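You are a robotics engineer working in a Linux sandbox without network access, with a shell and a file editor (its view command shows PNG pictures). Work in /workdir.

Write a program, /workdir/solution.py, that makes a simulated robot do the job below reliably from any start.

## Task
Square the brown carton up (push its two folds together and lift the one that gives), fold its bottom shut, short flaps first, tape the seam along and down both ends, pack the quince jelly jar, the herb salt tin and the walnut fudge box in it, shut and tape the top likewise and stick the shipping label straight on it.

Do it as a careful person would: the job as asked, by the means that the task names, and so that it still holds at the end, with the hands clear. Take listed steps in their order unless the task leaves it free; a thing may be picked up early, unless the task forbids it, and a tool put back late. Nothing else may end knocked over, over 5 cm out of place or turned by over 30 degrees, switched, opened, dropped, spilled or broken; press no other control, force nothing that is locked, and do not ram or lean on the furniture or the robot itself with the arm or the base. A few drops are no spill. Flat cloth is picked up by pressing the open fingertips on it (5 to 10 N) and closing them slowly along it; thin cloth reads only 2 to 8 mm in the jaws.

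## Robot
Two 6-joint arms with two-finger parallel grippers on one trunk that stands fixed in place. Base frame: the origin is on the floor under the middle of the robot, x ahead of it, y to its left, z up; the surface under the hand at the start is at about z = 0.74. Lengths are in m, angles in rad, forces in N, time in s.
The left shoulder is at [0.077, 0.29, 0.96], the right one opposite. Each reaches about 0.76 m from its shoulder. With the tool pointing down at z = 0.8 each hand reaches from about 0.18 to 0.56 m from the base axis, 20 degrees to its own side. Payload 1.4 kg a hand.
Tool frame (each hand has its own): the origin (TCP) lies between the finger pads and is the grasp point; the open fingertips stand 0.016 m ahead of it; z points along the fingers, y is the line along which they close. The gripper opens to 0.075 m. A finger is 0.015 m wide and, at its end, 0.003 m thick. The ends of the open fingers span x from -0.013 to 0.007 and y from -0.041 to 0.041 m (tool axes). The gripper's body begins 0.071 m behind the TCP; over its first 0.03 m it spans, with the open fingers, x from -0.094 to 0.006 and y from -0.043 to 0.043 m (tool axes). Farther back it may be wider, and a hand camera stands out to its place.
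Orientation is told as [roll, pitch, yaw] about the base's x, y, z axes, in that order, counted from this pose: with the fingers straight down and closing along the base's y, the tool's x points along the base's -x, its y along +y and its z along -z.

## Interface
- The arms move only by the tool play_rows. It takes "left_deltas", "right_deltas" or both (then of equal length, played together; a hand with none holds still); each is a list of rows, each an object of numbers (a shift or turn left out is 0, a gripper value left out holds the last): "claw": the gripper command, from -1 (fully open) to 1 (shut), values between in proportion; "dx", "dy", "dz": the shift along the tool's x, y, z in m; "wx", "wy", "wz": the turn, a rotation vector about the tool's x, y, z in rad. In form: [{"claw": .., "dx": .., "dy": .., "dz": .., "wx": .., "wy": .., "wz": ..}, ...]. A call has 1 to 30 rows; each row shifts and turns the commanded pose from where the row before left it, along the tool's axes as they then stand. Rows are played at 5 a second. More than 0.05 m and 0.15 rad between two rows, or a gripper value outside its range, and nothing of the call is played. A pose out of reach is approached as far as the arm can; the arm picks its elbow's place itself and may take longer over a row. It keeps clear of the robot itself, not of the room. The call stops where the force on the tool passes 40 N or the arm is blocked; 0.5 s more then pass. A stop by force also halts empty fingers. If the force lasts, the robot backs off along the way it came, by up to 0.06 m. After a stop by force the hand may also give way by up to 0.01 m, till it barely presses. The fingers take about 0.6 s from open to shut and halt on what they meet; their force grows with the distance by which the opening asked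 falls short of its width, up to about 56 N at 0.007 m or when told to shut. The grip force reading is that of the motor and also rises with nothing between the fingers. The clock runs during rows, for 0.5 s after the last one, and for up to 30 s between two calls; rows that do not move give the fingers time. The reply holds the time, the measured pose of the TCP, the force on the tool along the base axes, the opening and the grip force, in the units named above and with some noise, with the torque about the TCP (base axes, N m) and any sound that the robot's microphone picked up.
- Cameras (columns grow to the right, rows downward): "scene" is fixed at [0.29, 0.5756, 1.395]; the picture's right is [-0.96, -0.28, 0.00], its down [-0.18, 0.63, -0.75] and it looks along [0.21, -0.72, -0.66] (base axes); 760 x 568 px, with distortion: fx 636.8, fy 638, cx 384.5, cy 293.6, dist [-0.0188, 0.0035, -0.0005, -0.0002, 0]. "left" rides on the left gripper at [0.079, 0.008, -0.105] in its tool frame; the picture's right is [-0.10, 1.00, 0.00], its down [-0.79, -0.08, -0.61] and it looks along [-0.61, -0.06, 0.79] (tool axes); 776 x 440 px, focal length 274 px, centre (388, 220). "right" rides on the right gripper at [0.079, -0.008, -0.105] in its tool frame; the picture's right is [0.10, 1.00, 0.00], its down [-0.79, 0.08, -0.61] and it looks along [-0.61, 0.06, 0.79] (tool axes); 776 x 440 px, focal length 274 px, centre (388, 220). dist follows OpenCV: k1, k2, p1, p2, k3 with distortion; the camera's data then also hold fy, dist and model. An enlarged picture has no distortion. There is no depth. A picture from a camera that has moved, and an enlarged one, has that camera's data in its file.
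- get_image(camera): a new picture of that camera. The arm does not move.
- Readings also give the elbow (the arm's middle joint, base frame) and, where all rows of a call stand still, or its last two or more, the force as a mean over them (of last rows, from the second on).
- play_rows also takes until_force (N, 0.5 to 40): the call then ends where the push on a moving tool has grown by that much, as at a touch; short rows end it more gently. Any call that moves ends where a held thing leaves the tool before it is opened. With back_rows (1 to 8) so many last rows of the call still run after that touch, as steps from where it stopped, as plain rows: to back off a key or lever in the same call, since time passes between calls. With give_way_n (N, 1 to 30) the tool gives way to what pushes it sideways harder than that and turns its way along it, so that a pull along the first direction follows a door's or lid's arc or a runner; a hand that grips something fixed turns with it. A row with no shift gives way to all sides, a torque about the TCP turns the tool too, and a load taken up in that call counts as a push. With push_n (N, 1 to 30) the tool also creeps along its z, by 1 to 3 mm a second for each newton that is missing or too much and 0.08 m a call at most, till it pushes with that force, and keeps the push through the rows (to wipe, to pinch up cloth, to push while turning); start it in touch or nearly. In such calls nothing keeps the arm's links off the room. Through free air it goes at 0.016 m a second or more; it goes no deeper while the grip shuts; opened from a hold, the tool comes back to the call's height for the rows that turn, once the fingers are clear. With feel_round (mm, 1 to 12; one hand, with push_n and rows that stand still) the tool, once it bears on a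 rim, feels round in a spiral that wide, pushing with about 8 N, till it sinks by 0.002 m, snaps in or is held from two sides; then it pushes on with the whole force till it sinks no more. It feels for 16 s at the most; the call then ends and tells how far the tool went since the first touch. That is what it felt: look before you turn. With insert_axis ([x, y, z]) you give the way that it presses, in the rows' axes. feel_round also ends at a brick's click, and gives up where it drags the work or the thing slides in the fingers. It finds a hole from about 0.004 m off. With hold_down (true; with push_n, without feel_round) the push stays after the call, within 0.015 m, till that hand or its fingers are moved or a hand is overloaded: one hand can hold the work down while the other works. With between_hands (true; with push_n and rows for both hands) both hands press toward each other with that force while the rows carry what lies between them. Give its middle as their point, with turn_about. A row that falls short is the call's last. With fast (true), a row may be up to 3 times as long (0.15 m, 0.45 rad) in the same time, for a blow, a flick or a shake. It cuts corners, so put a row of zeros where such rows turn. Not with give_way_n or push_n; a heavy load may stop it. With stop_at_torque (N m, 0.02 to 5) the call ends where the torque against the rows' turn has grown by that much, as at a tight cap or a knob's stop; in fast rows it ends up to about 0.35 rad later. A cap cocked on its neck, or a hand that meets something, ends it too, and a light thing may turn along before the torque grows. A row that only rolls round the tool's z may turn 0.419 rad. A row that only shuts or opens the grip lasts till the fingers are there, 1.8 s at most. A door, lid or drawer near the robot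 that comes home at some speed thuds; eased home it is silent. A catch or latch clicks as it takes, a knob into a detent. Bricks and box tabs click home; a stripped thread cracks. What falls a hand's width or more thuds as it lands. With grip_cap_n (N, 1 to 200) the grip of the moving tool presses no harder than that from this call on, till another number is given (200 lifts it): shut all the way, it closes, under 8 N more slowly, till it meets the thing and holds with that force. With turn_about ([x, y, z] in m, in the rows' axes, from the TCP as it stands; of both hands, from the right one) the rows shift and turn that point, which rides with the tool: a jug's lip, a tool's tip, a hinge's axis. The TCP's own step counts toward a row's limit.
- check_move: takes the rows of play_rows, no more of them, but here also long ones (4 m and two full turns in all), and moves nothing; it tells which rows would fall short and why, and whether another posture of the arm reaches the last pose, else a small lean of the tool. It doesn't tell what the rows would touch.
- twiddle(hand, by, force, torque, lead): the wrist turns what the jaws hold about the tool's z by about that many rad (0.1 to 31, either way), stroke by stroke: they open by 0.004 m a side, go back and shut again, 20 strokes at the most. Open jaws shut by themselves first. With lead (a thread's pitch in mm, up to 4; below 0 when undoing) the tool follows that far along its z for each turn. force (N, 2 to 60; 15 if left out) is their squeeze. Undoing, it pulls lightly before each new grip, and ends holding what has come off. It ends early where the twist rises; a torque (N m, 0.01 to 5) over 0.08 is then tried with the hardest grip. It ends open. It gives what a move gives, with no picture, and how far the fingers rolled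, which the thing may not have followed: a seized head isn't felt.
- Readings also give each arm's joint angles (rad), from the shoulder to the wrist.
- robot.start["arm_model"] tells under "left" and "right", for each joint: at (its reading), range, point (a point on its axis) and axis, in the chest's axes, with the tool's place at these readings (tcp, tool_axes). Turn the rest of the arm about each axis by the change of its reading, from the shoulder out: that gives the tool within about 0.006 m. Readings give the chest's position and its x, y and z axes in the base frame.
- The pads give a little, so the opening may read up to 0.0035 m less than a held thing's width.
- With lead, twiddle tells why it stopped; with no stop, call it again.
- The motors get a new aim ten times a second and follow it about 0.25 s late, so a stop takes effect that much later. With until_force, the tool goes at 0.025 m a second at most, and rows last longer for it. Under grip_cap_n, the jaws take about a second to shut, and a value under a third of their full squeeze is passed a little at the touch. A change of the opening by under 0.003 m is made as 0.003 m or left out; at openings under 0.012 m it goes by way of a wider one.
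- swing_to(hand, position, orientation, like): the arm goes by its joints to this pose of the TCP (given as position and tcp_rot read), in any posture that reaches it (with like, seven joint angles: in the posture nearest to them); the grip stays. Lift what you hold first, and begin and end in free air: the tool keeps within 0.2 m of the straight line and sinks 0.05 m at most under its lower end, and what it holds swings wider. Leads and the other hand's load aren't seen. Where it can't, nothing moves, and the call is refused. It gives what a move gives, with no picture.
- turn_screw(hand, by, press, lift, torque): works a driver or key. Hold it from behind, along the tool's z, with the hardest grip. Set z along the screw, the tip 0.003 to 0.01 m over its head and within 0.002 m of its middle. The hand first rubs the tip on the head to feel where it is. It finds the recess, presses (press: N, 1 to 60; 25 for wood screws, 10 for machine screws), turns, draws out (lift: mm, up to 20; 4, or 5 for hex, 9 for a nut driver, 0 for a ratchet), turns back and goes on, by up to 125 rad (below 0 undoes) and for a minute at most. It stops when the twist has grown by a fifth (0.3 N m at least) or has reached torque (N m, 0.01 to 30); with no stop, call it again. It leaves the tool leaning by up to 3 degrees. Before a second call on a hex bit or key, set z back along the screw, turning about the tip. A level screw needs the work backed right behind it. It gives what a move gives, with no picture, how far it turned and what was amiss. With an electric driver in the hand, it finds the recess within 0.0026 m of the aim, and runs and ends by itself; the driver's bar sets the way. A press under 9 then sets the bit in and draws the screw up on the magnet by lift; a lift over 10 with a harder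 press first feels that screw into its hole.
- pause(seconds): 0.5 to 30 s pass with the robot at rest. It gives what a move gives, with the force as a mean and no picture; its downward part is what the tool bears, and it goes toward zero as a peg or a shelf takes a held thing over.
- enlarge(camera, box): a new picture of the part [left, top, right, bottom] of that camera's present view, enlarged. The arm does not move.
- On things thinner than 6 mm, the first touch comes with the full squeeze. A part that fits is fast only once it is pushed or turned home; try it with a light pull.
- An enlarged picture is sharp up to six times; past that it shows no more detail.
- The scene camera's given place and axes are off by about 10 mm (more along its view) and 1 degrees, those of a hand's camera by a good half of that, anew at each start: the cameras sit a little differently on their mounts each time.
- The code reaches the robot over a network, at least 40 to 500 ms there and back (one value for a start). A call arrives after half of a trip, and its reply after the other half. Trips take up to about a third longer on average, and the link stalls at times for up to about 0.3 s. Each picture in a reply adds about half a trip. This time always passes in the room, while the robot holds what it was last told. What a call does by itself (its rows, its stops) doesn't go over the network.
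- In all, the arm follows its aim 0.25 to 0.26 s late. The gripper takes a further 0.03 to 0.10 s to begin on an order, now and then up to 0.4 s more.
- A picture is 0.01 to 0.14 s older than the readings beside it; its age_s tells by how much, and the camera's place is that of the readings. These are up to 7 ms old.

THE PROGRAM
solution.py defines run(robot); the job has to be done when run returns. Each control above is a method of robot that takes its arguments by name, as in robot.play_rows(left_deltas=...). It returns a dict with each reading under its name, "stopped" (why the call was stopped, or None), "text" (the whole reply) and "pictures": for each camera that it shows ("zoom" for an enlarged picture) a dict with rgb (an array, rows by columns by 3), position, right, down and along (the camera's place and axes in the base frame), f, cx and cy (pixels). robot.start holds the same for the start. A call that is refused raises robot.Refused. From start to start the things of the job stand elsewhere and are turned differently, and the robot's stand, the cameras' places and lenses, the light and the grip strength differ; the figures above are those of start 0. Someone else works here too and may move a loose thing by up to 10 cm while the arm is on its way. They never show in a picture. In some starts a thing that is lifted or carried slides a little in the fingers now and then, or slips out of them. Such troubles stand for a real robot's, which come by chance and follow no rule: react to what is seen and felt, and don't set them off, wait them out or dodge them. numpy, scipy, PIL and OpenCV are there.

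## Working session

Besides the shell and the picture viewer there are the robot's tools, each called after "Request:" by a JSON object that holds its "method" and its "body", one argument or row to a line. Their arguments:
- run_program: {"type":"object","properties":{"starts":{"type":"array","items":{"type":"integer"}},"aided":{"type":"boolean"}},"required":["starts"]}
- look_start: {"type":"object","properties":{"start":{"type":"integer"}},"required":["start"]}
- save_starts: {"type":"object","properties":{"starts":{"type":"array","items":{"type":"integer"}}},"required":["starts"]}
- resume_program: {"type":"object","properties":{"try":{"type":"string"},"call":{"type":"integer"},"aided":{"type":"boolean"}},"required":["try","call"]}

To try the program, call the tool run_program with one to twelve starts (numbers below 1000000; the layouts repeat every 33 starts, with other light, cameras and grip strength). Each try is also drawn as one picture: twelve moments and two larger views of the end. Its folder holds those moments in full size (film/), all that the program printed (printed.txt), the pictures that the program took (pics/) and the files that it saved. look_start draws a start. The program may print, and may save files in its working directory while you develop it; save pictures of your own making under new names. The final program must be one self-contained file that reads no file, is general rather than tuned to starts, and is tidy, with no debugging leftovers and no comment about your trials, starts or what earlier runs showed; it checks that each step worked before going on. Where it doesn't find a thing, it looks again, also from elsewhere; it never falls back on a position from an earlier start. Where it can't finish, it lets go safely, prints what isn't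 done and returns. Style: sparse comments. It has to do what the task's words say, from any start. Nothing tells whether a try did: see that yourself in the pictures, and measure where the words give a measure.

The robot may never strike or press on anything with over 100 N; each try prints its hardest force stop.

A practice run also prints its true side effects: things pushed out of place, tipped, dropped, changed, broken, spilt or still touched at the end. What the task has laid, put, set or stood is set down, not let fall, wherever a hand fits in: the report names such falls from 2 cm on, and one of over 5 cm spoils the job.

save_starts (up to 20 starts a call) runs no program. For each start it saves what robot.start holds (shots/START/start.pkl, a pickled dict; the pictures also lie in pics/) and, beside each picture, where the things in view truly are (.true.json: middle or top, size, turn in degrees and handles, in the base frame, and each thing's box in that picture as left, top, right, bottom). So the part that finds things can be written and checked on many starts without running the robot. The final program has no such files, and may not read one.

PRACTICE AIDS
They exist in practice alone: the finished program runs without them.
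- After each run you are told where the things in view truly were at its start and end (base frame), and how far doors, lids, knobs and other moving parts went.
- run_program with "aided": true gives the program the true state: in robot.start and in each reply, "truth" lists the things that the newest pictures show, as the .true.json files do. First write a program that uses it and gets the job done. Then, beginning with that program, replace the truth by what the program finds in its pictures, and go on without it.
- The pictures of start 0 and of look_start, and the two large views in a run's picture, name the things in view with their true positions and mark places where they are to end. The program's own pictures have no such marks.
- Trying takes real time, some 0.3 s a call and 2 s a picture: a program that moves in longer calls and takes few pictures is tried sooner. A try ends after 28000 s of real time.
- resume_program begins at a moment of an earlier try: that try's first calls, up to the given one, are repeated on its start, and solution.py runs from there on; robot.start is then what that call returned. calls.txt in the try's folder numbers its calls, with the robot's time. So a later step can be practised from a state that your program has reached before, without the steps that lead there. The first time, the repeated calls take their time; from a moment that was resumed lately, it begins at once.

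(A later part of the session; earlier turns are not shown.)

```bash
cd /workdir; cat src/c_rig.py src/d_things.py
```

```text
# ---------------------------------------------------------------- moving

FRICTION = np.array([.006, .005, .007, .01, .012, .012])
BEARING = np.array([1, 2.7, 2.2, 1, 1, 1])
PLAY = np.array([.003, .0025, .0015, .0015, .002, .002])
FLEX, HAND_WEIGHT, HAND_CENTRE = 0.1, 12.0, np.array([-.035, 0, -.1])


def timed(poses, step, turn):
    """Poses along a path, one a row, with a gentle start and end."""
    ends = np.r_[0, np.cumsum([max(d / step, a / turn, 1e-6) for d, a in map(gap, poses, poses[1:])])]
    for n in range(1, 999):
        k = np.arange(n)
        speed = np.minimum(1, np.minimum((k + 1) / 2, (n - k) ** 1.5 / 8))
        if speed.sum() >= ends[-1] or (n >= 3 and ends[-1] < 0.3):
            break
    places = np.interp(np.cumsum(speed) / speed.sum() * ends[-1], ends, np.arange(len(ends)))
    pieces = np.minimum(places.astype(int), len(poses) - 2)
    return [between(poses[i], poses[i + 1], t - i) for i, t in zip(pieces, places)]


class Arm(Limb):
    """One arm: turns wanted true poses and pushes into rows, allowing for offsets, friction and give."""

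    def __init__(self, hand, reading):
        super().__init__(hand)
        self.point, self.mount, self.lag = TIP, np.eye(4), np.zeros(6)
        self.note(reading)
        self.carry()
        self.jaws = self.width
        self.lens = inv(self.read) @ camera_pose(reading['pictures'][hand])
        self.sync()

    def note(self, reading):
        roll, pitch, yaw = reading[self.hand + '_tcp_rot']
        self.read = pose(rz(yaw) @ ry(pitch) @ rx(roll) @ DOWN, reading[self.hand + '_position'])
        self.width = reading[self.hand + '_width']

    def sync(self):
        self.trim, self.push = np.zeros(6), np.zeros(3)
        self.command, self.aim, self.doubt = self.read, self.now(), 1.0

    def state(self):
        return self.command, self.aim, self.lag, self.trim, self.push

    def restore(self, state):
        self.command, self.aim, self.lag, self.trim, self.push = state

    def realign(self):
        """After a free move, corrects the running sum of the rows by where the arm has come to rest."""
        if not self.weight:
            q = ik(self.hand, self.read)[0]
            self.command, self.doubt = between(self.command, fk(self.hand, q + self.drag(q)), self.doubt), 0.3

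    def carry(self, points=(), weight=0.0, centre=TIP, held=None):
        """Notes a load: its shape and weight, and in held its name and the tool's pose on it."""
        self.load, self.weight, self.centre, self.held = np.reshape(points, (-1, 3)), weight, centre, held
        self.held_width = self.width

    def lost_load(self):
        return self.held is not None and self.width < self.held_width - 0.012

    def points(self):
        return np.vstack([hand_points(self.jaws), self.load])

    def give(self, q, push):
        """How far the motors yield to the push and the load."""
        return leaning(self.hand, q, push, self.point) + leaning(self.hand, q, EZ * self.weight, self.centre) - 2 * q

    def own(self, q):
        return leaning(self.hand, q, EZ * HAND_WEIGHT, HAND_CENTRE) - q

    def slack(self, q, push):
        """How far the motors stand from the links."""
        return FLEX * (self.give(q, push) + self.own(q)) + self.lag * PLAY - self.offsets

    def drag(self, q):
        """How far friction and weight keep the motors from their command."""
        own = self.own(q)
        return self.lag * (FRICTION + 0.11 * np.abs(own * BEARING + self.give(q, self.push))) + 0.06 * own

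    def joints(self):
        q = ik(self.hand, self.read)[0]
        return q - self.slack(q, self.push)

    def now(self):
        return self.tool(self.joints())

    def asked(self, T, push):
        """The angles to ask for, so that the tool stands at T and pushes so."""
        q = self.angles(T)
        return q + self.give(q, push) + self.slack(q, push)

    def row(self, T):
        q = self.angles(T)
        step = q - self.angles(self.aim)
        self.aim = T
        self.lag = np.clip(self.lag + step / 0.002, -1, 1)
        self.trim = self.trim * np.exp(-np.abs(step) / 0.05)
        D = inv(self.command) @ fk(self.hand, self.asked(T, self.push) + self.drag(q) + self.trim)
        v = np.r_[D[:3, 3], logr(D[:3, :3])]
        v /= max(1, np.linalg.norm(v[:3]) / 0.0499, np.linalg.norm(v[3:]) / 0.1499)
        self.command = nudge(self.command, v)
        return dict(zip(('dx', 'dy', 'dz', 'wx', 'wy', 'wz'), map(float, v)))


class Rig:
    """Both arms, and the solids that they have to keep clear of."""

    def __init__(self, robot):
        self.robot = robot
        self.arms = {hand: Arm(hand, robot.start) for hand in HANDS}
        self.things, self.sounds = {}, []
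        self.scene, self.scene_fix = robot.start['pictures']['scene'], np.eye(4)

    def __getitem__(self, hand):
        return self.arms[hand]

    def call(self, name, **arguments):
        reply = getattr(self.robot, name)(**arguments)
        if 'left_position' in reply:
            for arm in self.arms.values():
                arm.note(reply)
        self.sounds += re.findall(r'\b(?:rip|snap)\b', reply['text'])
        return reply

    def solids(self, hand=None, without=(), **more):
        """All known solids; with a hand, those of the other arm too."""
        solids = dict(FIXTURES)
        for thing, parts in {**self.things, **more}.items():
            if thing not in without:
                solids.update({f'{thing} {name}': part for name, part in parts.items()})
        if hand:
            other = self[other_of(hand)]
            solids.update(arm_solids(other.hand, other.angles(other.aim), other.jaws, other.footing))
            solids.update(told(arm_solids(other.hand, ik(other.hand, other.command)[0], other.jaws)))
            if len(other.load):
                solids['load'] = box(other.aim, other.load.min(0), other.load.max(0))
        return solids

    def view(self, camera, around=None, margin=0.002):
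        """A new picture. That of the scene is enlarged to the part that holds the given points."""
        if camera == 'scene':
            size = np.array(self.scene['rgb'].shape[1::-1])
            middle, half = size / 2, size / 2
            if around is not None:
                Y = apply(inv(self.scene_fix @ camera_pose(self.scene)), around)
                pixels = Y[:, :2] / Y[:, 2:] * self.scene['f'] + [self.scene['cx'], self.scene['cy']]
                half = half * np.clip((np.ptp(pixels, axis=0) / size).max(), 0.25, 1)
                middle = np.clip((pixels.min(0) + pixels.max(0)) / 2, half, size - half)
            corners = [int(v) for v in np.r_[middle - half, middle + half]]
            data = self.call('enlarge', camera=camera, box=corners)['pictures']['zoom']
            T = self.scene_fix @ camera_pose(data)
        else:
            data, arm = self.call('get_image', camera=camera)['pictures'][camera], self[camera]
            arm.read = camera_pose(data) @ inv(arm.lens)
            T = arm.now() @ arm.mount @ arm.lens
        return View(camera, data, T, self.blockers(T[:3, 3], margin))

    def blockers(self, eye, margin=0.002):
        """The solids of the robot that may stand in a camera's way."""
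        solids = []
        for hand, arm in self.arms.items():
            body = arm_solids(hand, arm.joints(), arm.width, arm.footing, np.linspace(.016, -.06, 12))
            solids += grown(body, margin).values()
            if len(arm.load):
                solids.append(box(arm.now(), arm.load.min(0), arm.load.max(0)))
        return [solid for solid in solids if distance(solid, eye) > 0.012]

    def play(self, paths, jaws=None, pushes=None, late=False, **options):
        """Follows a pose a row with each hand, while its push goes over to the one given."""
        count = max(map(len, paths.values()))
        pushes = {hand: push if np.ndim(push) == 2 else np.linspace(self[hand].push, push, count + 1)[1:]
                  for hand, push in (pushes or {}).items()}
        for hand, path in paths.items():
            need(self[hand].solve(np.array(path))[1].min() > -0.02, f'the {hand} hand cannot reach')
        jaws = {hand: np.atleast_1d(widths) for hand, widths in (jaws or {}).items()}
        for hand, widths in jaws.items():
            self[hand].jaws = widths[-1]
        first = 0
        while first < count:
            rows, states = {hand + '_deltas': [] for hand in paths}, [{hand: self[hand].state() for hand in paths}]
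            for i in range(first, min(count, first + 30)):
                for hand, path in paths.items():
                    arm = self[hand]
                    if hand in pushes:
                        arm.push = pushes[hand][min(i, len(pushes[hand]) - 1)]
                    row = arm.row(path[min(i, len(path) - 1)])
                    if hand in jaws and (not late or i >= len(path) - 4):
                        row['claw'] = float(np.clip(1 - 2 * jaws[hand][min(i, len(jaws[hand]) - 1)] / OPEN, -1, 1))
                    rows[hand + '_deltas'].append(row)
                states.append({hand: self[hand].state() for hand in paths})
            reply = self.call('play_rows', **rows, **options)
            if reply['stopped']:
                first += self.stopped(reply['stopped'], states, jaws)
                count = max(count, first + 2)
            else:
                first += self.played(reply['text'], states)
            need(not any(arm.lost_load() for arm in self.arms.values()), 'a thing slipped out of the fingers')

    def played(self, text, states):
        """How many rows were played: one that falls short is the last, and it may only do so by a little."""
        shorts = re.findall(r'(\w+) hand out of reach.*?row (\d+).*?short by ([\d.]+) m and ([\d.]+) rad', text)
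        row = min((int(found[1]) for found in shorts), default=len(states) - 1)
        for hand, state in states[row].items():
            self[hand].restore(state)
        for hand, _, *short in shorts:
            arm, before, short = self[hand], states[row - 1][hand][0], np.array(short, float)
            arm.command = between(arm.command, before, min(1, short @ [1, .1] / (np.dot(gap(arm.command, before), [1, .1]) + 1e-9)))
            if (short > [0.025, 0.14]).any():
                arm.aim = arm.now()
                raise Failed(f'the {hand} hand fell short')
        return row

    def stopped(self, reason, states, jaws):
        """The row to go on from, if all that stopped the call was that something touched by both fingers left them."""
        found = re.search(r'row (\d+) \((\w+) hand\): the held thing left', reason)
        if found and not any(self[hand].push.any() for hand in HANDS if hand not in states[0]):
            arm, row = self[found[2]], int(found[1])
            if not len(arm.load) and (arm.hand in jaws or arm.jaws > 0.001):
                for hand, state in states[row].items():
                    self[hand].restore((self[hand].read, *state[1:]))
                return row
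        for arm in self.arms.values():
            arm.sync()
        raise Failed(f'the arm was stopped ({reason})')

    def move(self, step=0.035, turn=0.11, jaws=None, pushes=None, **goals):
        """Straight moves through the given pose or poses of each hand."""
        paths = {hand: timed([self[hand].aim, *np.reshape(goal, (-1, 4, 4))], step, turn)
                 for hand, goal in goals.items()}
        self.play(paths, jaws, pushes)

    def together(self, goals, step=0.015, turn=0.09, jaws=None, pushes=None):
        """Like move, with the fingertips of both hands passing their poses at the same times."""
        ways = {hand: [T @ shift(TIP) for T in (self[hand].aim, *np.reshape(goal, (-1, 4, 4)))]
                for hand, goal in goals.items()}
        lengths = np.max([[max(d / step, a / turn) for d, a in map(gap, way, way[1:])] for way in ways.values()], 0)
        ends = np.r_[0, np.cumsum(lengths + 1e-6)]
        clock = [T[0, 3] for T in timed([np.eye(4), shift(EX * ends[-1])], 1, 1)]
        places = np.minimum(np.interp(clock, ends, np.arange(len(ends))), len(lengths) - 1e-9)
        self.play({hand: [between(way[int(t)], way[int(t) + 1], t % 1) @ shift(-TIP) for t in places]
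                   for hand, way in ways.items()}, jaws, pushes)

    def press(self, rows=4, **pushes):
        self.play({hand: [self[hand].aim] * rows for hand in pushes}, pushes=pushes)

    def grip(self, hand, width, rows=1, **options):
        self.play({hand: [self[hand].aim] * rows}, {hand: width}, **options)

    def path_to(self, hand, goal, jaws, solids):
        arm = self[hand]
        q, margin = arm.solve(goal)
        need(margin > 0, f'the {hand} hand cannot reach')
        points = np.vstack([arm.points(), hand_points(jaws)[:2 * len(FINGER)]])
        corners = route(arm, arm.angles(arm.aim), q, points, solids)
        need(corners, f'no free way for the {hand} hand')
        steps = [a + (b - a) * t for a, b in zip(corners, corners[1:]) for t in np.arange(12) / 12]
        return timed(list(arm.tool(np.array(steps + [q]))), 0.042, 0.13)

    def travel(self, jaws=None, without=(), **goals):
        """Takes the hands to their goals round all that is known, together where that is safe."""
        jaws = jaws or {}
        if len(goals) == 2:
            paths = {hand: self.path_to(hand, goal, jaws.get(hand, self[hand].jaws), self.solids(None, without))
                     for hand, goal in goals.items()}
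            if self.apart(paths):
                self.sweep(paths, jaws)
                return
        for hand, goal in goals.items():
            path = self.path_to(hand, goal, jaws.get(hand, self[hand].jaws), self.solids(hand, without))
            self.sweep({hand: path}, jaws)

    def sweep(self, paths, jaws):
        self.play(paths, {hand: jaws[hand] for hand in paths if hand in jaws}, dict.fromkeys(paths, 0 * EZ), late=True)
        for hand, path in paths.items():
            if len(path) > 4 and gap(self[hand].now(), self[hand].aim)[0] < 0.03:
                self[hand].realign()

    def apart(self, paths):
        arm = self['right']
        for i in range(max(map(len, paths.values()))):
            left, right = (paths[hand][min(i, len(paths[hand]) - 1)] for hand in HANDS)
            if arm.clearance(arm.angles(right)[None], arm.points(), self['left'].solids(left, OPEN))[0] < 0.025:
                return False
        return True

    def settle(self, *hands, tries=2, within=0.002):
        """Takes out what friction has left of the way to the aim."""
        need(max(gap(self[h].now(), self[h].aim)[0] for h in hands) < 0.025, 'a hand is held up')
        for _ in range(tries):
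            off = [h for h in hands if (np.array(gap(self[h].now(), self[h].aim)) > [within, 0.015]).any()]
            for arm in map(self.arms.get, off):
                miss = arm.angles(arm.aim) - arm.joints()
                large = np.abs(miss) > 0.002
                arm.trim = np.where(large, np.where(np.sign(miss) * arm.lag > 0.9, arm.trim + miss, 0), arm.trim)
                arm.lag = np.where(large, np.sign(miss), arm.lag)
            if off:
                self.play({hand: [self[hand].aim] * 2 for hand in off})


def other_of(hand):
    return 'left' if hand == 'right' else 'right'
# ---------------------------------------------------------------- the things

LONG, SHORT, CARD, FLAP = 0.21, 0.145, 0.0035, 0.0735
CREASE = {'front': 0.053, 'right': 0.049, 'back': 0.053, 'left': 0.049}
ENDS = {'bottom': -1, 'top': 1}
LID = 0.053 + CARD / 2
FRONT, BACK = ('front', 'bottom'), ('back', 'bottom')
SHORTS = (('right', 'bottom'), ('left', 'bottom'))


class Carton:
    """Frame: middle of the front wall's outside; x to the right wall, y to the top, z to the back wall."""

    def __init__(self, frame, angle, flaps=None):
        self.frame, self.angle, self.flaps = frame, angle, dict(flaps or {})

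    def but(self, frame=None, angle=None, flaps=None):
        return Carton(self.frame if frame is None else frame, self.angle if angle is None else angle,
                      {**self.flaps, **(flaps or {})})

    def wall(self, name):
        """Frame on the inside of a wall, at the fold where it begins (x along it, z inward), and its length."""
        turn, x, up, length = {'front': (0, -1, 0, LONG), 'right': (self.angle, 1, 0, SHORT),
                               'back': (np.pi, 1, 1, LONG), 'left': (np.pi + self.angle, -1, 1, SHORT)}[name]
        fold = np.array([x * LONG / 2, 0, CARD]) + up * SHORT * ry(-self.angle)[:, 0]
        return self.frame @ pose(ry(-turn), fold), length

    def flap(self, name, end, angle=None):
        """Frame in the middle of a flap's crease: y toward its free edge, z to its inner side."""
        W, length = self.wall(name)
        angle = self.flaps.get((name, end), 0) if angle is None else angle
        return W @ pose(rz(np.pi * (end == 'bottom')) @ rx(angle), [length / 2, ENDS[end] * CREASE[name], -CARD / 2])

    def panels(self):
        """Name, frame and two opposite corners of each piece of card."""
        for name, half in CREASE.items():
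            W, length = self.wall(name)
            yield name, W, [0, -half, -CARD], [length, half, 0]
            for end in ENDS:
                yield (name, end), self.flap(name, end), [CARD - length / 2, 0, -CARD / 2], \
                    [length / 2 - CARD, FLAP, CARD / 2]

    def solids(self, without=()):
        return {str(name): box(T, lo, hi) for name, T, lo, hi in self.panels() if name not in without}

    def points(self):
        return np.vstack([apply(T, shell(lo, [*hi[:2], lo[2]], 0.035)) for _, T, lo, hi in self.panels()])

    def resting(self):
        return self.but(raised(self.frame, TABLE - self.points()[:, 2].min()))

    def upright(self):
        """Whether it stands on a shut end."""
        return self.flaps.get(('front', 'top')) == np.pi / 2

    def middle(self):
        return apply(self.frame, EZ * CARD + SHORT / 2 * ry(-self.angle)[:, 0])

    def lid(self):
        """Frame on the shut 'bottom': x along the seam to the right wall, y to the back wall, z outward."""
        return pose(self.frame[:3, :3] @ rx(np.pi / 2), self.middle() - self.frame[:3, 1] * LID)

    def folded(self, front, back, short=None):
        """The same carton with its 'bottom' flaps folded by so many degrees."""
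        shorts = {} if short is None else dict.fromkeys(SHORTS, rad(short))
        return self.but(flaps={FRONT: rad(front), BACK: rad(back), **shorts})


def standing(x, y, yaw, angle=np.pi / 2, upright=False):
    """The carton on end. Its upper end is called 'bottom'; the lower one is shut once it is turned for packing."""
    c = Carton(pose(rz(yaw) @ rx(-np.pi / 2)), angle, {(name, 'top'): upright * np.pi / 2 for name in CREASE})
    return c.but(shift([x, y, TABLE + (LID if upright else CREASE['front'] + FLAP)] - c.middle()) @ c.frame)


GOODS = {'box': (.11, .05, .036), 'jar': (.054, .054, .075), 'tin': (.052, .052, .06)}
ROLLER = np.array([.1415, -.0505, .029])
LABEL, LABEL_HEIGHT = np.array([0.1, 0.064]), 0.075


def solids_of(name, T):
    """The solids of a loose thing that stands at T; those of the label are its stand's."""
    if name == 'gun':
        return {'roll': cylinder(T @ shift([.037, .0075, 0]), .0545, 0, .058),
                'roller': cylinder(T @ shift(ROLLER * [1, 1, 0]), .012, 0, .056),
                'blade': box(T, [.09, -.045, 0], [.135, -.022, .056]),
                'handle': box(T, [-.1535, -.028, .014], [-.03, -.006, .044])}
    if name == 'label':
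        return {'post': box(T, [-.004, -.024, 0], [.07, .024, .074]),
                'plate': box(T, [-.022, -.021, .068], [.065, .021, .074]),
                'foot': box(T, [-.0225, -.045, 0], [.0825, .045, .017])}
    x, y, z = GOODS[name]
    return {'': box(T, [-x / 2, -y / 2, 0], [x / 2, y / 2, z]) if name == 'box' else cylinder(T, x / 2, 0, z)}


def points_of(name):
    if name == 'gun':
        return np.vstack([rings([.037, .0075], .0545, (0, .029, .058), 16), rings(ROLLER, .012, (0, .029, .056), 8),
                          shell([-.1535, -.028, .014], [-.03, -.006, .044], .025)])
    x, y, z = GOODS[name]
    return shell([-x / 2, -y / 2, 0], [x / 2, y / 2, z], .02) if name == 'box' else rings([0, 0], x / 2, (0, z / 2, z))
```

```bash
cd /workdir; cat src/m_job.py; diff tmp/src_bak8/h_carton.py src/h_carton.py
```

```text
# ---------------------------------------------------------------- the job

VISITS = (('right', [.3, .8, -.8]), ('left', [.3, -.8, -.7]), ('right', [.6, .2, -1]))


class Job(Rig):
    """The arms, and what is known of the things on the table."""

    def __init__(self, robot):
        super().__init__(robot)
        self.places, self.carton, self.outcomes, self.views = {}, None, (), []
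        self.table = self.width = self.home = self.label = None

    def survey(self):
        views, angles, scenes = look_around(self)
        flat = calibrate(self, views, angles)
        self.believe(Carton(planar(*flat), FLAT))
        parts = flat_carton(flat)
        for name, middle in (('gun', (.42, -.48)), *((name, (.47, .1)) for name in (*GOODS, 'label'))):
            x = find(views[::2], name, middle, 0.28)[0]
            x = fit(views, appearance(name), x, (.01, .01, .1), (.005, .003))[0]
            self.note(name, planar(*x))
            parts += appearance(name)(x)
        self.scene_fix = align_scene(scenes, parts, self.carton.middle())
        self.table, self.width, self.things['others'] = map_table(views, self.things, self.carton.middle()[:2])

    def on_table(self, P):
        """How far the points lie inside the table's edges."""
        x, y, _ = np.moveaxis(apply(inv(self.table), P), -1, 0)
        return np.minimum(x, np.minimum(y, self.width - y))

    def room(self, P, without=()):
        """How far the points lie from all things."""
        return np.min([distance(solid, P) for name, solid in self.solids(None, without).items() if name != 'table'], 0)

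    def believe(self, carton):
        self.carton, self.things['carton'] = carton, carton.solids()

    def note(self, name, T):
        if name == 'label':
            T = T @ pose(rz(np.pi * (T[0, 0] < 0)))
            self.things['sheet'] = {'': box(T, [-.06, -.042, .055], [.06, .042, .088])}
        self.places[name], self.things[name] = T, solids_of(name, T)

    def glance(self, around):
        """Views of the points from the scene camera, and from each hand that happens to have them in sight."""
        views = [self.view('scene', around)]
        for hand, arm in self.arms.items():
            Y = apply(inv(arm.now() @ arm.mount @ arm.lens), around)
            if (np.abs(Y[:, :2]) < Y[:, 2:] * [1.3, .75]).all(1).mean() > 0.3:
                views.append(self.view(hand))
        return views

    def visit(self, hand, target, direction, distance):
        """A view of the target from a free hand, which then goes back; none if it cannot get there."""
        back = self[hand].aim
        if self[hand].push.any() or len(self[hand].load):
            return []
        try:
            self.travel(**{hand: view_pose(self, hand, target, direction, distance)})
        except Failed:
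            return []
        view = self.view(hand)
        self.travel(**{hand: back})
        return [view]

    def see(self, name, hand, closely=False):
        """Finds a loose thing again, first where it was, then all round and from other sides."""
        T = self.places[name]
        x, middle = np.r_[T[:2, 3], heading(T[:3, 0])], T[:3, 3] + EZ * 0.04
        views = self.visit(hand, middle, [.4, 0, -1], 0.22) if closely else [self.view(hand)]
        found, share = fit(views, appearance(name), x, (.02, .02, .2 if SYMMETRY[name] else 1e-6))[:2]
        for radius, side in ((.12, None), (.15, 0), (.25, .5), (.25, -.5)):
            if share > 0.5:
                break
            views += [self.view('scene', middle + shell([-radius] * 3, [radius] * 3, 1))] if side is None else \
                self.visit(hand, middle, [.4, side, -1], 0.36)
            found, share = find(views, name, x[:2], radius)
        need(share > 0.35, f'the {name} is not to be seen')
        self.note(name, planar(*found[:2], x[2] + (wrap(found[2] - x[2], SYMMETRY[name]) if SYMMETRY[name] else 0)))
        return self.places[name]

    def see_carton(self, *guesses):
        """Finds the carton in one of the guessed states; looks from other sides as long as it is in doubt."""
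        P, middle = guesses[0].points(), guesses[0].middle()
        self.views = views = self.glance(middle + (P - middle) * 1.7)
        for hand, direction in (*VISITS, (None, None)):
            fits = [fit_carton(views, c, 0) for c in guesses]
            if len(fits) > 1 or fits[0][1] < 0.58:
                fits += [fit_carton(views, c, 0.13) for c in guesses]
            carton, share, error = max(fits, key=lambda found: found[1])
            self.debug_fit(views, guesses, 0, carton, share, error)
            if share > 0.42:
                self.believe(carton)
            if not hand or (share > 0.53 and error < 0.0035):
                break
            views += self.visit(hand, carton.middle() if share > 0.42 else middle, direction, 0.36)
        need(share > 0.42, 'the carton is not to be seen as it should stand')
        return carton

    def expect(self, *outcomes):
        """Notes how the carton may come out of what the hands are about to do."""
        self.outcomes = outcomes

    def review(self):
        """Looks how the carton has come out."""
        self.believe(self.outcomes[0])
        self.see_carton(*self.outcomes)

    def confirm(self, within=0.008):
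        """Makes sure that the carton is still where the hands were sent."""
        before = self.carton.frame
        need((np.array(gap(self.see_carton(self.carton).frame, before)) < [within, 0.08]).all(), 'the carton has moved')
        return self.carton


def let_be(rig):
    """Sets down what is held, lets go of the carton and draws the hands back."""
    rig.things['carton'] = {(k, name): solid for k, c in enumerate([rig.carton, *rig.outcomes])
                            for name, solid in c.solids().items()}
    dropped = {arm.held[0]: hand for hand, arm in rig.arms.items() if arm.lost_load()}
    for name, hand in dropped.items():
        G = rig[hand].now() @ inv(rig[hand].held[1])
        rig.note(name, planar(*G[:2, 3], heading(G[:3, 0])))
        rig[hand].carry()
    for hand in sorted(HANDS, key=lambda hand: rig[hand].held is not None):
        arm = rig[hand]
        with suppress(Failed):
            rig.press(**{hand: 0 * EZ})
            if not arm.held:
                let_go(rig, hand, min(OPEN, arm.width + 0.025 * (arm.jaws < 0.001 < arm.width)))
            rig.move(**{hand: raised(arm.aim, .05) if arm.held else raised(arm.aim, .01) @ shift(-EZ * .05)}, step=.02)
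        with suppress(Failed):
            if arm.held:
                put_down(rig, hand, rig.places[arm.held[0]])
            rig.travel(**{hand: REST[hand]})
    for name, hand in dropped.items():
        with suppress(Failed):
            rig.see(name, hand, closely=True)


def persist(rig, action, done=None, tries=5):
    """Repeats an action till its aim is seen to be reached, or it runs through; a hitch means a fresh start."""
    reason = 'it does not come out as it should'
    for _ in range(tries):
        if done and done(rig.carton):
            return
        try:
            rig.expect()
            action(rig)
            if not done:
                return
        except Failed as hitch:
            reason = str(hitch)
            rig.debug('HITCH ' + reason)
            let_be(rig)
            rig.see_carton(rig.carton, *rig.outcomes)
    need(done and done(rig.carton), reason)


def lay_flat_open(rig):
    flat = flat_goal(rig)
    sliding = sum(gap(flat, rig.carton.frame)) > 0.001
    make_room(rig, flat, sliding)
    if sliding:
        slide_flat(rig, flat)
    open_up(rig)


def square(rig):
    def on_end(c):
        return abs(c.frame[2, 1]) > 0.7

    def next_step(rig):
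        c = rig.carton
        if on_end(c) and at_spot(c, SPOT[False], 0.045, 30):
            square_up(rig)
        elif on_end(c):
            shift_carton(rig, SPOT[False])
        elif c.angle > rad(33):
            stand_up(rig)
            rig.mark('stood')
        else:
            lay_flat_open(rig)
            rig.mark('half')

    persist(rig, next_step, lambda c: on_end(c) and rad(85) < c.angle < rad(99), 12)


def straighten(rig, spot, *leeway):
    """Brings the carton to a spot, or as near to it as it will go."""
    with suppress(Failed):
        persist(rig, lambda rig: shift_carton(rig, spot), lambda c: at_spot(c, spot, *leeway), 3)


def shut(rig):
    def bent(*flaps):
        return lambda c: min(c.flaps.get(flap, 0) for flap in flaps) > rad(30 if len(flaps) == 1 else 60)

    def fold(rig):
        straighten(rig, *([SPOT[True]] if upright else [SQUARED, 0.022, 9]))
        if not fold_short_flaps(rig) and upright:
            splay(rig, FRONT)
            splay(rig, BACK)

    upright = rig.carton.upright()
    persist(rig, fold, bent(*SHORTS))
    rig.mark('short%d' % upright)
    straighten(rig, SPOT[upright])
    persist(rig, bend_front_flap, bent(FRONT))
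    persist(rig, bend_back_flap, bent(BACK))


def seal(rig):
    try:
        persist(rig, tape)
    except Failed:
        if not (min(rig.carton.flaps.get(flap, 0) for flap in (FRONT, BACK)) > rad(85) and taped(rig)):
            raise


def pack(rig):
    straighten(rig, SPOT[True])
    for name in STOWAGE:
        persist(rig, lambda rig: stow(rig, name), lambda c: name not in rig.places)


def label(rig):
    persist(rig, stick_label)
    check_label(rig)


def finish(rig):
    persist(rig, return_gun, lambda c: (np.array(gap(rig.places['gun'], rig.home)) < [0.03, 0.3]).all())
    rig.travel(**REST)


STEPS = [('look round', lambda rig: rig.survey()),
         ('lay the tape gun ready', lambda rig: persist(rig, stage_gun)),
         ('square the carton up', square),
         ('fold the bottom shut', shut),
         ('tape the bottom', seal),
         ('turn the carton over', lambda rig: persist(rig, turn_over, lambda c: turned_over(rig))),
         ('pack the goods', pack),
         ('fold the top shut', shut),
         ('tape the top', seal),
         ('stick the label on', label),
         ('put the tape gun back', finish)]


def run(robot):
    rig = Job(robot)
    for k, (_, step) in enumerate(STEPS):
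        try:
            step(rig)
        except Exception as trouble:
            left = [name for name, _ in STEPS[k:]]
            with suppress(Exception):
                let_be(rig)
                finish(rig)
                left.pop()
            print(f'Stopped, since {trouble}. Not done: {", ".join(left) or "nothing"}.')
            return
    print('The carton is packed, taped and labelled.')
38c38,39
<     k, merit = rig['left'].best_of(pins, [(strip, solids, push), (C @ on_strip(-.145, .03), solids)], beyond_tips(0), cost)
---
>     stages = [(strip, solids, push), (C @ on_strip(-.143, .004), solids, -EZ * 2.5), (C @ on_strip(-.143, .03), solids)]
>     k, merit = rig['left'].best_of(pins, stages, beyond_tips(0), cost)
73c74
<         if costs[k] and (rig.on_table(apply(D, [[.022, -.14, 0], [.26, -.072, 0]])).min() < 0.005 or
---
>         if costs[k] and (rig.on_table(apply(D, [[.022, -.15, 0], [.26, -.072, 0]])).min() < 0.005 or
108,123c109,124
< def pin_flap(rig, c, pin):
<     """Sets the left fingertips on the strip of the lower flap that the upper one leaves bare."""
<     C, ajar = c.frame, c.angle > rad(5)
<     y, miss = -.121 if ajar else -.124, 0.0
<     for _ in range(6):
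<         rig.move(left=C @ on_strip(y - .008, .02) @ pin, pushes={'left': 0 * EZ}, step=.015)
<         rig.move(left=[C @ on_strip(y - .001, .011) @ pin, C @ on_strip(y, .004) @ pin], step=.005)
<         rig.press(left=C[:3, :3] @ [0, 1, -3])
<         if not ajar:
<             miss = short_of_flap(rig.view('left'), C, apply(rig['left'].now(), FINGER_ENDS.mean(0))) - 0.0034
<         rig.debug(f'pin {y:.4f} {miss:.4f}')
<         if abs(miss) < 0.002:
<             break
<         y += np.clip(miss * (1 if miss > 0 else 0.7), -.01, .01)
<     need(abs(miss) < 0.002, 'the lower flap cannot be pinned')
<     rig.press(left=C[:3, :3] @ [0, 3, -8])
---
> def pin_flap(rig, C, pin):
>     """Sets a left fingertip on the strip of the lower flap that the upper one leaves bare.
> 
>     The other fingertip runs on the table and so holds the first one at the height of the gap between the flaps.
>     """
>     slope = abs(pin[2, 1])
>     rig.move(left=C @ on_strip(-.143, .015) @ pin, step=.015, jaws={'left': 0.0056 / slope - 0.003})
>     rig.settle('left')
>     rig.move(left=C @ on_strip(-.143, .004) @ pin, step=.005, pushes={'left': -EZ * 2.5})
>     rig.debug('down')
>     rig.move(left=C @ on_strip(-.121, .004) @ pin, step=.003, pushes={'left': C[:3, :3] @ [0, .6, -2.5]})
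>     rig.debug('in')
>     rig.grip('left', max(0.002, 0.0031 / slope - 0.003), 4)
>     rig.debug('closed')
>     rig.press(left=C[:3, :3] @ [0, 2.5, -8])
>     rig.debug('pinned')
126c127
< def open_up(rig):
---
> def open_up(rig, most=103):
132,135c133,141
<     rig.travel(left=c.frame @ on_strip(-.145, .035) @ pin, right=c.frame @ on_fold(first, .01, .035) @ pad,
<                jaws={'left': 0, 'right': OPEN})
<     C = rig.confirm(0.015).frame
<     pin_flap(rig, rig.carton, pin)
---
>     rig.travel(left=c.frame @ on_strip(-.143, .035) @ pin, right=c.frame @ on_fold(first, .01, .035) @ pad,
>                jaws={'left': 0.02, 'right': OPEN})
>     pin_flap(rig, rig.confirm(0.015).frame, pin)
>     C, pinned_at = rig.confirm(0.025).frame, rig['left'].now()
> 
>     def fold(places, step, push=(0, 0, 0)):
>         rig.move(right=[C @ on_fold(*np.atleast_1d(place)) @ pad for place in places], step=step, turn=.1,
>                  pushes={'right': C[:3, :3] @ push})
> 
137c143
<     rig.move(right=C @ on_fold(first, .016, .015) @ pad, step=.01)
---
>     fold([(first, .016, .015)], .01)
139,140c145,146
<     rig.move(right=C @ on_fold(first, .014) @ pad, step=.01, pushes={'right': -EZ * 2.5 * (first < 5)})
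<     rig.move(right=C @ on_fold(first, .002) @ pad, step=.005, pushes={'right': C[:3, :3] @ [-3.5, -.4, -2]})
---
>     fold([(first, .014)], .01, (0, 0, -2.5 * (first < 5)))
>     fold([(first, .002)], .005, (-3.5, -.7, -2))
142,149c148,156
<     rig.move(right=[C @ on_fold(t) @ pad for t in np.linspace(1, 18, 12) + first], step=.008, turn=.1,
<              pushes={'right': C[:3, :3] @ [-4, -.4, 1]})
<     rig.debug('20')
<     rig.move(right=[C @ on_fold(t) @ pad for t in np.linspace(first + 20, 103, 48)], step=.02, turn=.1,
<              pushes={'right': C[:3, :3] @ [-1.5, -.4, 0]})
<     rig.debug('opened')
<     rig.move(right=[C @ on_fold(*p) @ pad for p in (*((t, .004) for t in np.linspace(95, 48, 7)), (48, .02, .05))],
<              step=.025, pushes={'right': 0 * EZ})
---
>     angle = first
>     for last in [stop for stop in (18, 36, 58, 103) if first + 5 < stop <= most]:
>         fold(np.arange(angle + 1, last + 1), *((.008, (-4, -.8, 1)) if angle == first else (.02, (-1.5, -.7, 0))))
>         rig.debug(str(last))
>         angle, held = last, gap(rig['left'].now(), pinned_at)[0] < 0.009
>         if not held:
>             break
>     rest = 48 if held and angle > 90 else first
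>     fold([*((t, .004) for t in np.linspace(angle * 0.92, rest, 7)), (rest, .025, .01), (rest, .025, .05)], .025)
152c159
<     rig.move(left=C @ on_strip(-.155, .04) @ pin)
---
>     rig.move(left=C @ on_strip(-.15, .035) @ pin)
171c178,181
<     return pose(slanted(slant, side), tips) @ shift(-TIP), slant, place
---
>     holds = pose(slanted(slant, side), tips) @ shift(-TIP)
>     card = apply(inv(holds), shell([-.1, 0, 0], [.1, FLAP, 0], .01))
>     free = np.min([distance(solid, card) for solid in palm_solids(np.eye(4), -.066)], (0, 2)) > 0.006
>     return holds[free], slant[free], place[free]
347,348c357,358
< def shift_carton(rig, spot):
<     """A hand slides the open carton to a spot by an upright flap."""
---
> def lead(rig, flaps, way):
>     """A hand takes one of these upright flaps from above, and by it leads the carton through the given states."""
350d359
<     goal = c.but(standing(*spot, c.angle, c.upright()).frame)
354,358c363,369
<         stages = [(raised(s.flap(*flap), up), rig.solids(carton=s.solids([flap]))) for s in (c, goal) for up in (0, .045)]
<         k, merit = rig[hand].best_of(holds, stages, hand_points(.04), cost)
<         plans.append((min(merit, 0.4), hand, c.flap(*flap) @ holds[k], goal.flap(*flap) @ holds[k]))
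<     merit, hand, A, B = max(plans, key=lambda plan: plan[0])
<     need(merit > 0.1, 'no hand finds a way to slide the carton')
---
>         if flap in flaps:
>             stages = [(raised(s.flap(*flap), up), rig.solids(carton=s.solids([flap])))
>                       for s, up in ((c, .045), *((s, 0) for s in (c, *way)), (way[-1], .045))]
>             k, merit = rig[hand].best_of(holds, stages, hand_points(.04), cost)
>             plans.append((min(merit, 0.4), hand, [s.flap(*flap) @ holds[k] for s in (c, *way)]))
>     merit, hand, path = max(plans, key=lambda plan: plan[0])
>     need(merit > 0.1, 'no hand finds a way to take the carton by a flap')
360c371
<     rig.travel(**{hand: raised(A, 0.045)}, jaws={hand: 0.05})
---
>     rig.travel(**{hand: raised(path[0], 0.045)}, jaws={hand: 0.05})
362,363c373,374
<     rig.expect(goal)
<     rig.move(**{hand: A}, step=0.02)
---
>     rig.expect(way[-1])
>     rig.move(**{hand: path[0]}, step=0.02)
367c378
<     rig.move(**{hand: [raised(between(A, B, t), 0.003) for t in (.2, .8)] + [B]}, step=0.015, turn=0.07)
---
>     rig.move(**{hand: path[1:]}, step=0.015, turn=0.07)
370c381
<     rig.move(**{hand: raised(B, 0.045)})
---
>     rig.move(**{hand: raised(path[-1], 0.045)})
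371a383,393
> 
> 
> def shift_carton(rig, spot):
>     c = rig.carton
>     goal = standing(*spot, c.angle, c.upright()).frame
>     lead(rig, (FRONT, BACK), [c.but(raised(between(c.frame, goal, t), 0.003 * (t < 1))) for t in (.2, .8, 1)])
> 
> 
> def splay(rig, flap):
>     """Bends a long flap outward, off the way of the short ones."""
>     lead(rig, [flap], [rig.carton.but(flaps={flap: rad(angle)}) for angle in (-12, -24, -6)])
```

```bash
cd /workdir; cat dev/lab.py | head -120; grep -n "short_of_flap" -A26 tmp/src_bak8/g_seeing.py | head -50
```

```text
"""Development harness: loads src/*.py, adds truth-based looking, marks and prints."""
import os, sys, glob, pickle, time
for _f in sorted(glob.glob('/workdir/src/[a-z]_*.py')): exec(compile(open(_f).read(), _f, 'exec'))
np.set_printoptions(precision=3, suppress=True, linewidth=220)
DRY = bool(os.environ.get('DRY')); deg = np.degrees
def mm(v): return np.round(np.asarray(v)*1000).astype(int)
def true_carton(things):
    """Carton from one picture's truth."""
    t = {x['name'].replace('brown carton ', ''): x for x in things}
    w = [v['now'] if 'back' not in k else 180-v['now'] for k, v in t.items() if k.endswith('wall')]
    if not w: return None
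    c = Carton(np.eye(4), rad(w[0])); P = []; Q = []; A = []; B = []
    for k, v in t.items():
        s = k.split()
        if k == 'brown carton': P.append(EZ*CARD/2); Q.append(v['centre'])
        elif s[-1] == 'wall':
            W, L = c.wall(s[0]); P.append(apply(W, [L/2, 0, -CARD/2])); Q.append(v['centre']); A.append(-EY); B.append(v['axis'])
        elif s[-1] == 'flap':
            F = c.flap(s[0], s[1], 0); P.append(F[:3, 3]); Q.append(v['pivot']); A.append(F[:3, 0]); B.append(v['axis']); c.flaps[s[0], s[1]] = rad(v['now'])
    P, Q = np.array(P), np.array(Q); R = Rotation.align_vectors(np.r_[Q-Q.mean(0), np.array(B)*.07], np.r_[P-P.mean(0), np.array(A)*.07])[0].as_matrix()
    c.frame = pose(R, Q.mean(0)-R@P.mean(0)); return c
def describe(c):
    R = c.frame[:3, :3]
    return (f"mid={mm(c.middle())} x={R[:,0].round(2)} y={R[:,1].round(2)} wall={deg(c.angle):.1f} " +
            ' '.join(f'{k[0][0]}{k[1][0]}={deg(a):.0f}' for k, a in sorted(c.flaps.items(), key=lambda a: a[0][::-1]) if abs(a) > .03))
def why(arm, H, stages, P, grace=0.):
    for F, S, *f in stages:
        q, m = arm.solve(F@H); lean = leaning(arm.hand, q, f[0])-q if f else 0.; d = {k: arm.clearance(q[None], P, {k: v}, grace, .03, lean)[0] for k, v in S.items()}; k = min(d, key=d.get)
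        print(f'     p={mm((F@H)[:3,3])} z={(F@H)[:3,2].round(2)} q={q.round(2)} m={m:.2f} {k} {d[k]*1000:.0f}')
def canon(c, packed=None):
    """True carton relabelled so that its upper end is 'bottom' and x points to the left."""
    if abs(c.frame[2,1])<.7: return c
    M=c.middle(); R=c.frame[:3,:3]; fl=dict(c.flaps); ang=c.angle; sw={'front':'back','back':'front','left':'right','right':'left','top':'bottom','bottom':'top'}
    if R[2,1]>0: R=R@rx(np.pi); ang=np.pi-ang; fl={(sw[n] if n in('front','back') else n,sw[e]):a for (n,e),a in fl.items()}
    if R[1,0]<0: R=R@ry(np.pi); fl={(sw[n],e):a for (n,e),a in fl.items()}
    n=Carton(pose(R),ang,fl); return n.but(shift(M-n.middle())@n.frame)

NAMES={'box':'walnut fudge box','jar':'quince jelly jar','tin':'herb salt tin','gun':'red tape gun','label':'shipping label'}
OPT=dict(cheat=False,debug=True,quiet=False,roller=1)
def _getstate(v): return {k:x for k,x in v.__dict__.items() if k!='colour'}
def _setstate(v,d):
    v.__dict__.update(d); red,green,blue=np.log(cv2.GaussianBlur(v.rgb.astype(np.float32),(0,0),.6)+4).transpose(2,0,1)
    v.colour=np.dstack([red-green,green-blue,(red+green+blue)/3]); v.colour[~v.free]=np.nan
View.__getstate__=_getstate; View.__setstate__=_setstate
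def caller(k=2): return sys._getframe(k).f_code.co_name
def cdiff(c,t):
    d=logr(c.frame[:3,:3]@t.frame[:3,:3].T); fl=[f'{k[0][0]}{k[1][0]}{deg(c.flaps.get(k,0)-a):+.0f}' for k,a in t.flaps.items() if abs(c.flaps.get(k,0)-a)>.1]
    e=(c.middle()-t.middle())*1000; bad=np.linalg.norm(e)>6 or np.linalg.norm(d)>.06 or abs(c.angle-t.angle)>.08
    return f"err={e.round(1)} rot={deg(d).round(1)} wall{deg(c.angle-t.angle):+.1f} {' '.join(fl)}",bad
class Lab(Job):
    def __init__(s, robot):
        s.n=0; s.t=0; s.truth={}; s.tc=None; s.M=np.eye(4); s.fits=[]; s.take(robot.start); Job.__init__(s,robot)
    def take(s,r):
        if r.get('truth') and not DRY:
            for t in r['truth']: s.truth[t['name']]=t
            s.tc=true_carton(r['truth']) or s.tc
    def true(s): return canon(s.tc.but(s.M@s.tc.frame))
    def true_place(s,name):
        t=s.truth[NAMES[name]]; return s.M@planar(*t['centre'][:2],rad(t['yaw']+90*(name=='label')))
    def call(s,name,**k):
        r=Job.call(s,name,**k); s.n+=1; s.take(r)
        if name=='play_rows' and not DRY:
            with open('joints.pkl','ab') as f:
                for h,a in s.arms.items():
                    if h+'_deltas' in k: q=ik(h,a.read)[0]; pickle.dump(dict(n=s.n,hand=h,cmd=ik(h,a.command)[0],read=q,aim=a.angles(a.aim),at=a.joints(),give=a.give(q,a.push),lag=a.lag,push=a.push,weight=a.weight,rows=len(k[h+'_deltas']),F=r[h+'_force'],who=caller(4)+'.'+caller(3)),f)
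        if any('out of reach' in k for k in r): print('  SHORT',s.n,caller(4),caller(5),[k for k in r if 'out of reach' in k][0][:150])
        if 'left_position' in r:
            s.r=r; s.t=r['time']; extra=[l for l in r['text'].split('\n') if l.strip() and not l.startswith(('time','left_','right_','chest','left joints','right joints','stops so far'))]
            if extra: print('  TEXT',s.n,' / '.join(extra)[:200])
        return r
    def play(s,paths,jaws=None,pushes=None,**o):
        if DRY:
            out={}
            for h,p in paths.items():
                a=s[h]; q=a.angles(np.array(p[::2]+p[-1:])); P=np.vstack([hand_points(np.ravel((jaws or {}).get(h,a.jaws))[-1]),a.load])
                push=np.reshape((pushes or {}).get(h,a.push),(-1,3))[-1]; lean=np.zeros(q.shape); lean[-1]=a.give(q[-1],push)
                for k,v in s.solids(None if len(paths)==2 else h,['carton']).items():
                    if k not in('table','load') and (d:=a.clearance(q,P[:len(P)-len(a.load)*k.startswith('told')],{k:v},lean=lean).min())<.003 and not (k.split()[0] in NAMES and k.split()[0]==getattr(s,'cur',0)): out[h[0]+':'+k]=int(d*1000)
            if len(paths)==2:
                d=min(s['right'].clearance(s['right'].angles(paths['right'][min(i,len(paths['right'])-1)])[None],s['right'].points(),s['left'].solids(paths['left'][min(i,len(paths['left'])-1)],s['left'].jaws))[0] for i in range(0,max(map(len,paths.values())),2))
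                if d<.005: out['arms']=int(d*1000)
            f=sys._getframe(1)
            while f.f_code.co_name in('move','press','grip','settle','together','play'): f=f.f_back
            if out: print('  CLOSE',f.f_code.co_name,f.f_lineno,out)
        Job.play(s,paths,jaws,pushes,**o)
        if DRY:
            for h,w in (jaws or {}).items():
                if np.ravel(w)[-1]==0:
                    f=sys._getframe(1); W=.002
                    while f:
                        if f.f_code.co_name=='pick_up': W=GRIPS[f.f_locals['name']][0]
                        f=f.f_back
                    s[h].width=s.robot.w[h]=W
    def survey(s):
        if not DRY:
            Job.survey(s); print('  found',*[f"{k} {mm((s.places[k]-s.true_place(k))[:2,3])}" for k in NAMES if NAMES[k] in s.truth],'table',mm(s.table[:2,3]),deg(heading(s.table[:3,0])).round(),s.width,len(s.things['others'])); return
        L=pickle.load(open('/workdir/dev/layouts.pkl','rb'))[s.robot.n]; s.believe(Carton(L['carton'],FLAT)); s.table,s.width,s.things['others']=L['table']
        for k in NAMES: s.note(k,L[k])
        R=np.random.default_rng(s.robot.n+100*int(os.environ.get('SEED',0)))
        for h in HANDS:
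            if os.environ.get('SEED'):
                o=rad(np.clip(R.normal(size=6)*[.3,.3,.4,4,1.8,3.3],-7.5,7.5)); s[h].adjust(o,shift(fk(h,PLAIN)[:3,3]-fk(h,PLAIN+o)[:3,3]+R.normal(size=3)*.003))
            s.robot.T[h]=s[h].read=ASIDE[h]; s[h].aim=s[h].tool(s[h].joints()); s[h].sync()
        if os.environ.get('SEED'): print('off',*[deg(s[h].offsets[3:5]).round().astype(int) for h in HANDS])
    def debug_cal(s,x,a,b):
        t=s.truth['brown carton']; s.M=planar(*x[-3:])@inv(planar(*t['centre'][:2],rad(t['yaw'])))
        print(f'  cal {np.median(abs(a)):.2f} {np.median(abs(b)):.2f}',*[f'{deg(y[:6]).round(1)} {mm(y[12:17])}' for y in np.split(x[:-3],2)],'flat',mm(x[-3:-1]),deg(x[-1]).round(),'off',mm(x[-3:-1]-t['centre'][:2]),(deg(x[-1])-t['yaw']).round(1))
    def see(s,name,hand,**k):
        s.cur=name
        if DRY:
            if k: s.visit(hand,s.places[name][:3,3]+EZ*.04,[.4,0,-1],.22)
            return s.places[name]
        s.truth.pop(NAMES[name],None); before=s.places[name]; s.seen=[]
        try: G=Job.see(s,name,hand,**k)
        finally: pickle.dump((s.seen,name,before,s.true_place(name) if NAMES[name] in s.truth else None),open(f'see_{s.n:03}.pkl','wb'))
        if NAMES[name] in s.truth:
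            T=s.true_place(name); print(f'[{s.n} {s.t:.0f}s] {caller()} {name} at',mm(G[:2,3]),'moved',mm((G-before)[:2,3]),'err',((G-T)[:2,3]*1000).round(1),deg(wrap(heading(G[:3,0])-heading(T[:3,0]),SYMMETRY[name] or 1e-9)).round(1),'tilt',s.truth[NAMES[name]].get('tilt'),len(s.seen))
        return G
    def view(s,*a,**k):
        if DRY: return None
90:def short_of_flap(view, C, tip):
91-    """How far the flat carton's upper flap begins beyond a fingertip, along the carton's y."""
92-    eye, tip = apply(inv(C), [view.eye, tip])
93-    level = eye + (tip - eye) * (eye[2] - 0.0095) / (eye[2] - tip[2])
94-    offsets = np.arange(-160, 141) / 4000
95-    P = apply(C, level + np.stack(np.meshgrid(np.arange(-.04, -.009, .002), offsets, [0]), -1)[:, :, 0])
96-    light, tan = (np.ma.masked_invalid(view.read(view.tinted(tint), P)).mean(1).filled(np.nan)
97-                  for tint in ((0, 0, 1), (0, 3, .5)))
98-    line = np.minimum(np.roll(light, 8), np.roll(light, -8)) - light
99-    score = line + np.roll(line, 30) + np.roll(tan, 18) - np.roll(tan, 42)
100-    return offsets[45 + np.nan_to_num(score[45:-10], nan=-9).argmax()]
101-
102-
103-def plan_view(views, things):
104-    """Cells on the table's plane, and how much lighter than the table each mostly looks (nan at known things)."""
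105-    cells = np.stack(np.meshgrid(np.arange(10, 90) / 100, np.arange(-100, 55) / 100, [TABLE]), -1)[:, :, 0]
106-    known = [solid for solids in things.values() for solid in solids.values()]
107-    away = np.min([distance(solid, cells + EZ * z) for solid in known for z in (.005, .03)], 0)
108-    beside = np.min([distance(solid, cells) for solid in things['carton'].values()], 0) < 0.06
109-    layers = []
110-    for camera in {view.camera for view in views}:
111-        light = np.array([np.where(pierces(known, view.eye, cells.reshape(-1, 3) - view.eye).reshape(away.shape),
112-                                   np.nan, view.read(view.tinted((0, 1, 1), 1.5), cells, 0))
113-                          for view in views if view.camera == camera])
114-        layers += list(light - np.nanmedian(light[:, beside & (away > 0.02)]))
115-    return cells, np.where(away > 0.025, np.ma.median(np.ma.masked_invalid(layers), 0).filled(np.nan), np.nan)
116-
```

```bash
cd /workdir; grep -hE "^ *[0-9.]+ +(pin |touch|20|opened)|\bpin -" runs/085_start43/log.txt | head -12 | cut -c1-260; echo; grep -E "touch|\b18\b" runs/086_start42/log.txt | head -6 | cut -c1-260
```

```text
[92 186s] (pin -0.1240 0.0024) [ 407 -211  746] yaw=-106 up=0.00 wall=2.0  l:[  25 -125    5] e=[3 1 1] r:[257 -77  41] e=[ 0 -3  1]
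[97 192s] (pin -0.1216 -0.0026) [ 408 -212  746] yaw=-106 up=0.00 wall=2.0  l:[  25 -124   11] e=[4 0 8] r:[256 -79  41] e=[ 0 -3  1]
[102 198s] (pin -0.1235 0.0026) [ 408 -212  746] yaw=-106 up=0.00 wall=2.0  l:[  24 -125    5] e=[3 1 1] r:[256 -80  40] e=[ 0 -4  0]
[107 204s] (pin -0.1209 -0.0011) [ 411 -215  746] yaw=-105 up=0.00 wall=2.0  l:[  22 -125   11] e=[4 1 7] r:[253 -85  40] e=[ 0 -4  1]

[77 172s] (touch) [ 489 -172  746] yaw=-73 up=0.00 wall=2.0  l:[  29 -124    4] e=[ 4 -2  0] r:[255 -69  11] e=[3 1 6]
[79 175s] (18) [ 488 -162  746] yaw=-72 up=0.00 wall=2.0  l:[  34 -124    4] e=[ 3 -2  0] r:[219 -86  50] e=[-31 -10   7]
[97 205s] (down) [ 489 -164  746] yaw=-72 up=0.00 wall=2.0  l:[  18 -142    4] e=[-6  1  0] r:[256 -73  40] e=[-2  0  0]
[111 223s] (touch) [ 488 -147  746] yaw=-76 up=0.00 wall=2.0  l:[  47 -135    3] e=[ 0 -8 -1] r:[262 -61  10] e=[-7 -1  5]
[113 226s] (18) [ 488 -139  746] yaw=-80 up=0.00 wall=2.0  l:[  65 -138    3] e=[ 1 -8 -1] r:[245 -64  49] e=[-27 -15   5]
[142 270s] (touch) [ 488 -128  746] yaw=-82 up=0.00 wall=2.0  l:[  44 -131    3] e=[ 5 -7 -1] r:[259 -66  10] e=[-4 -2  5]
```

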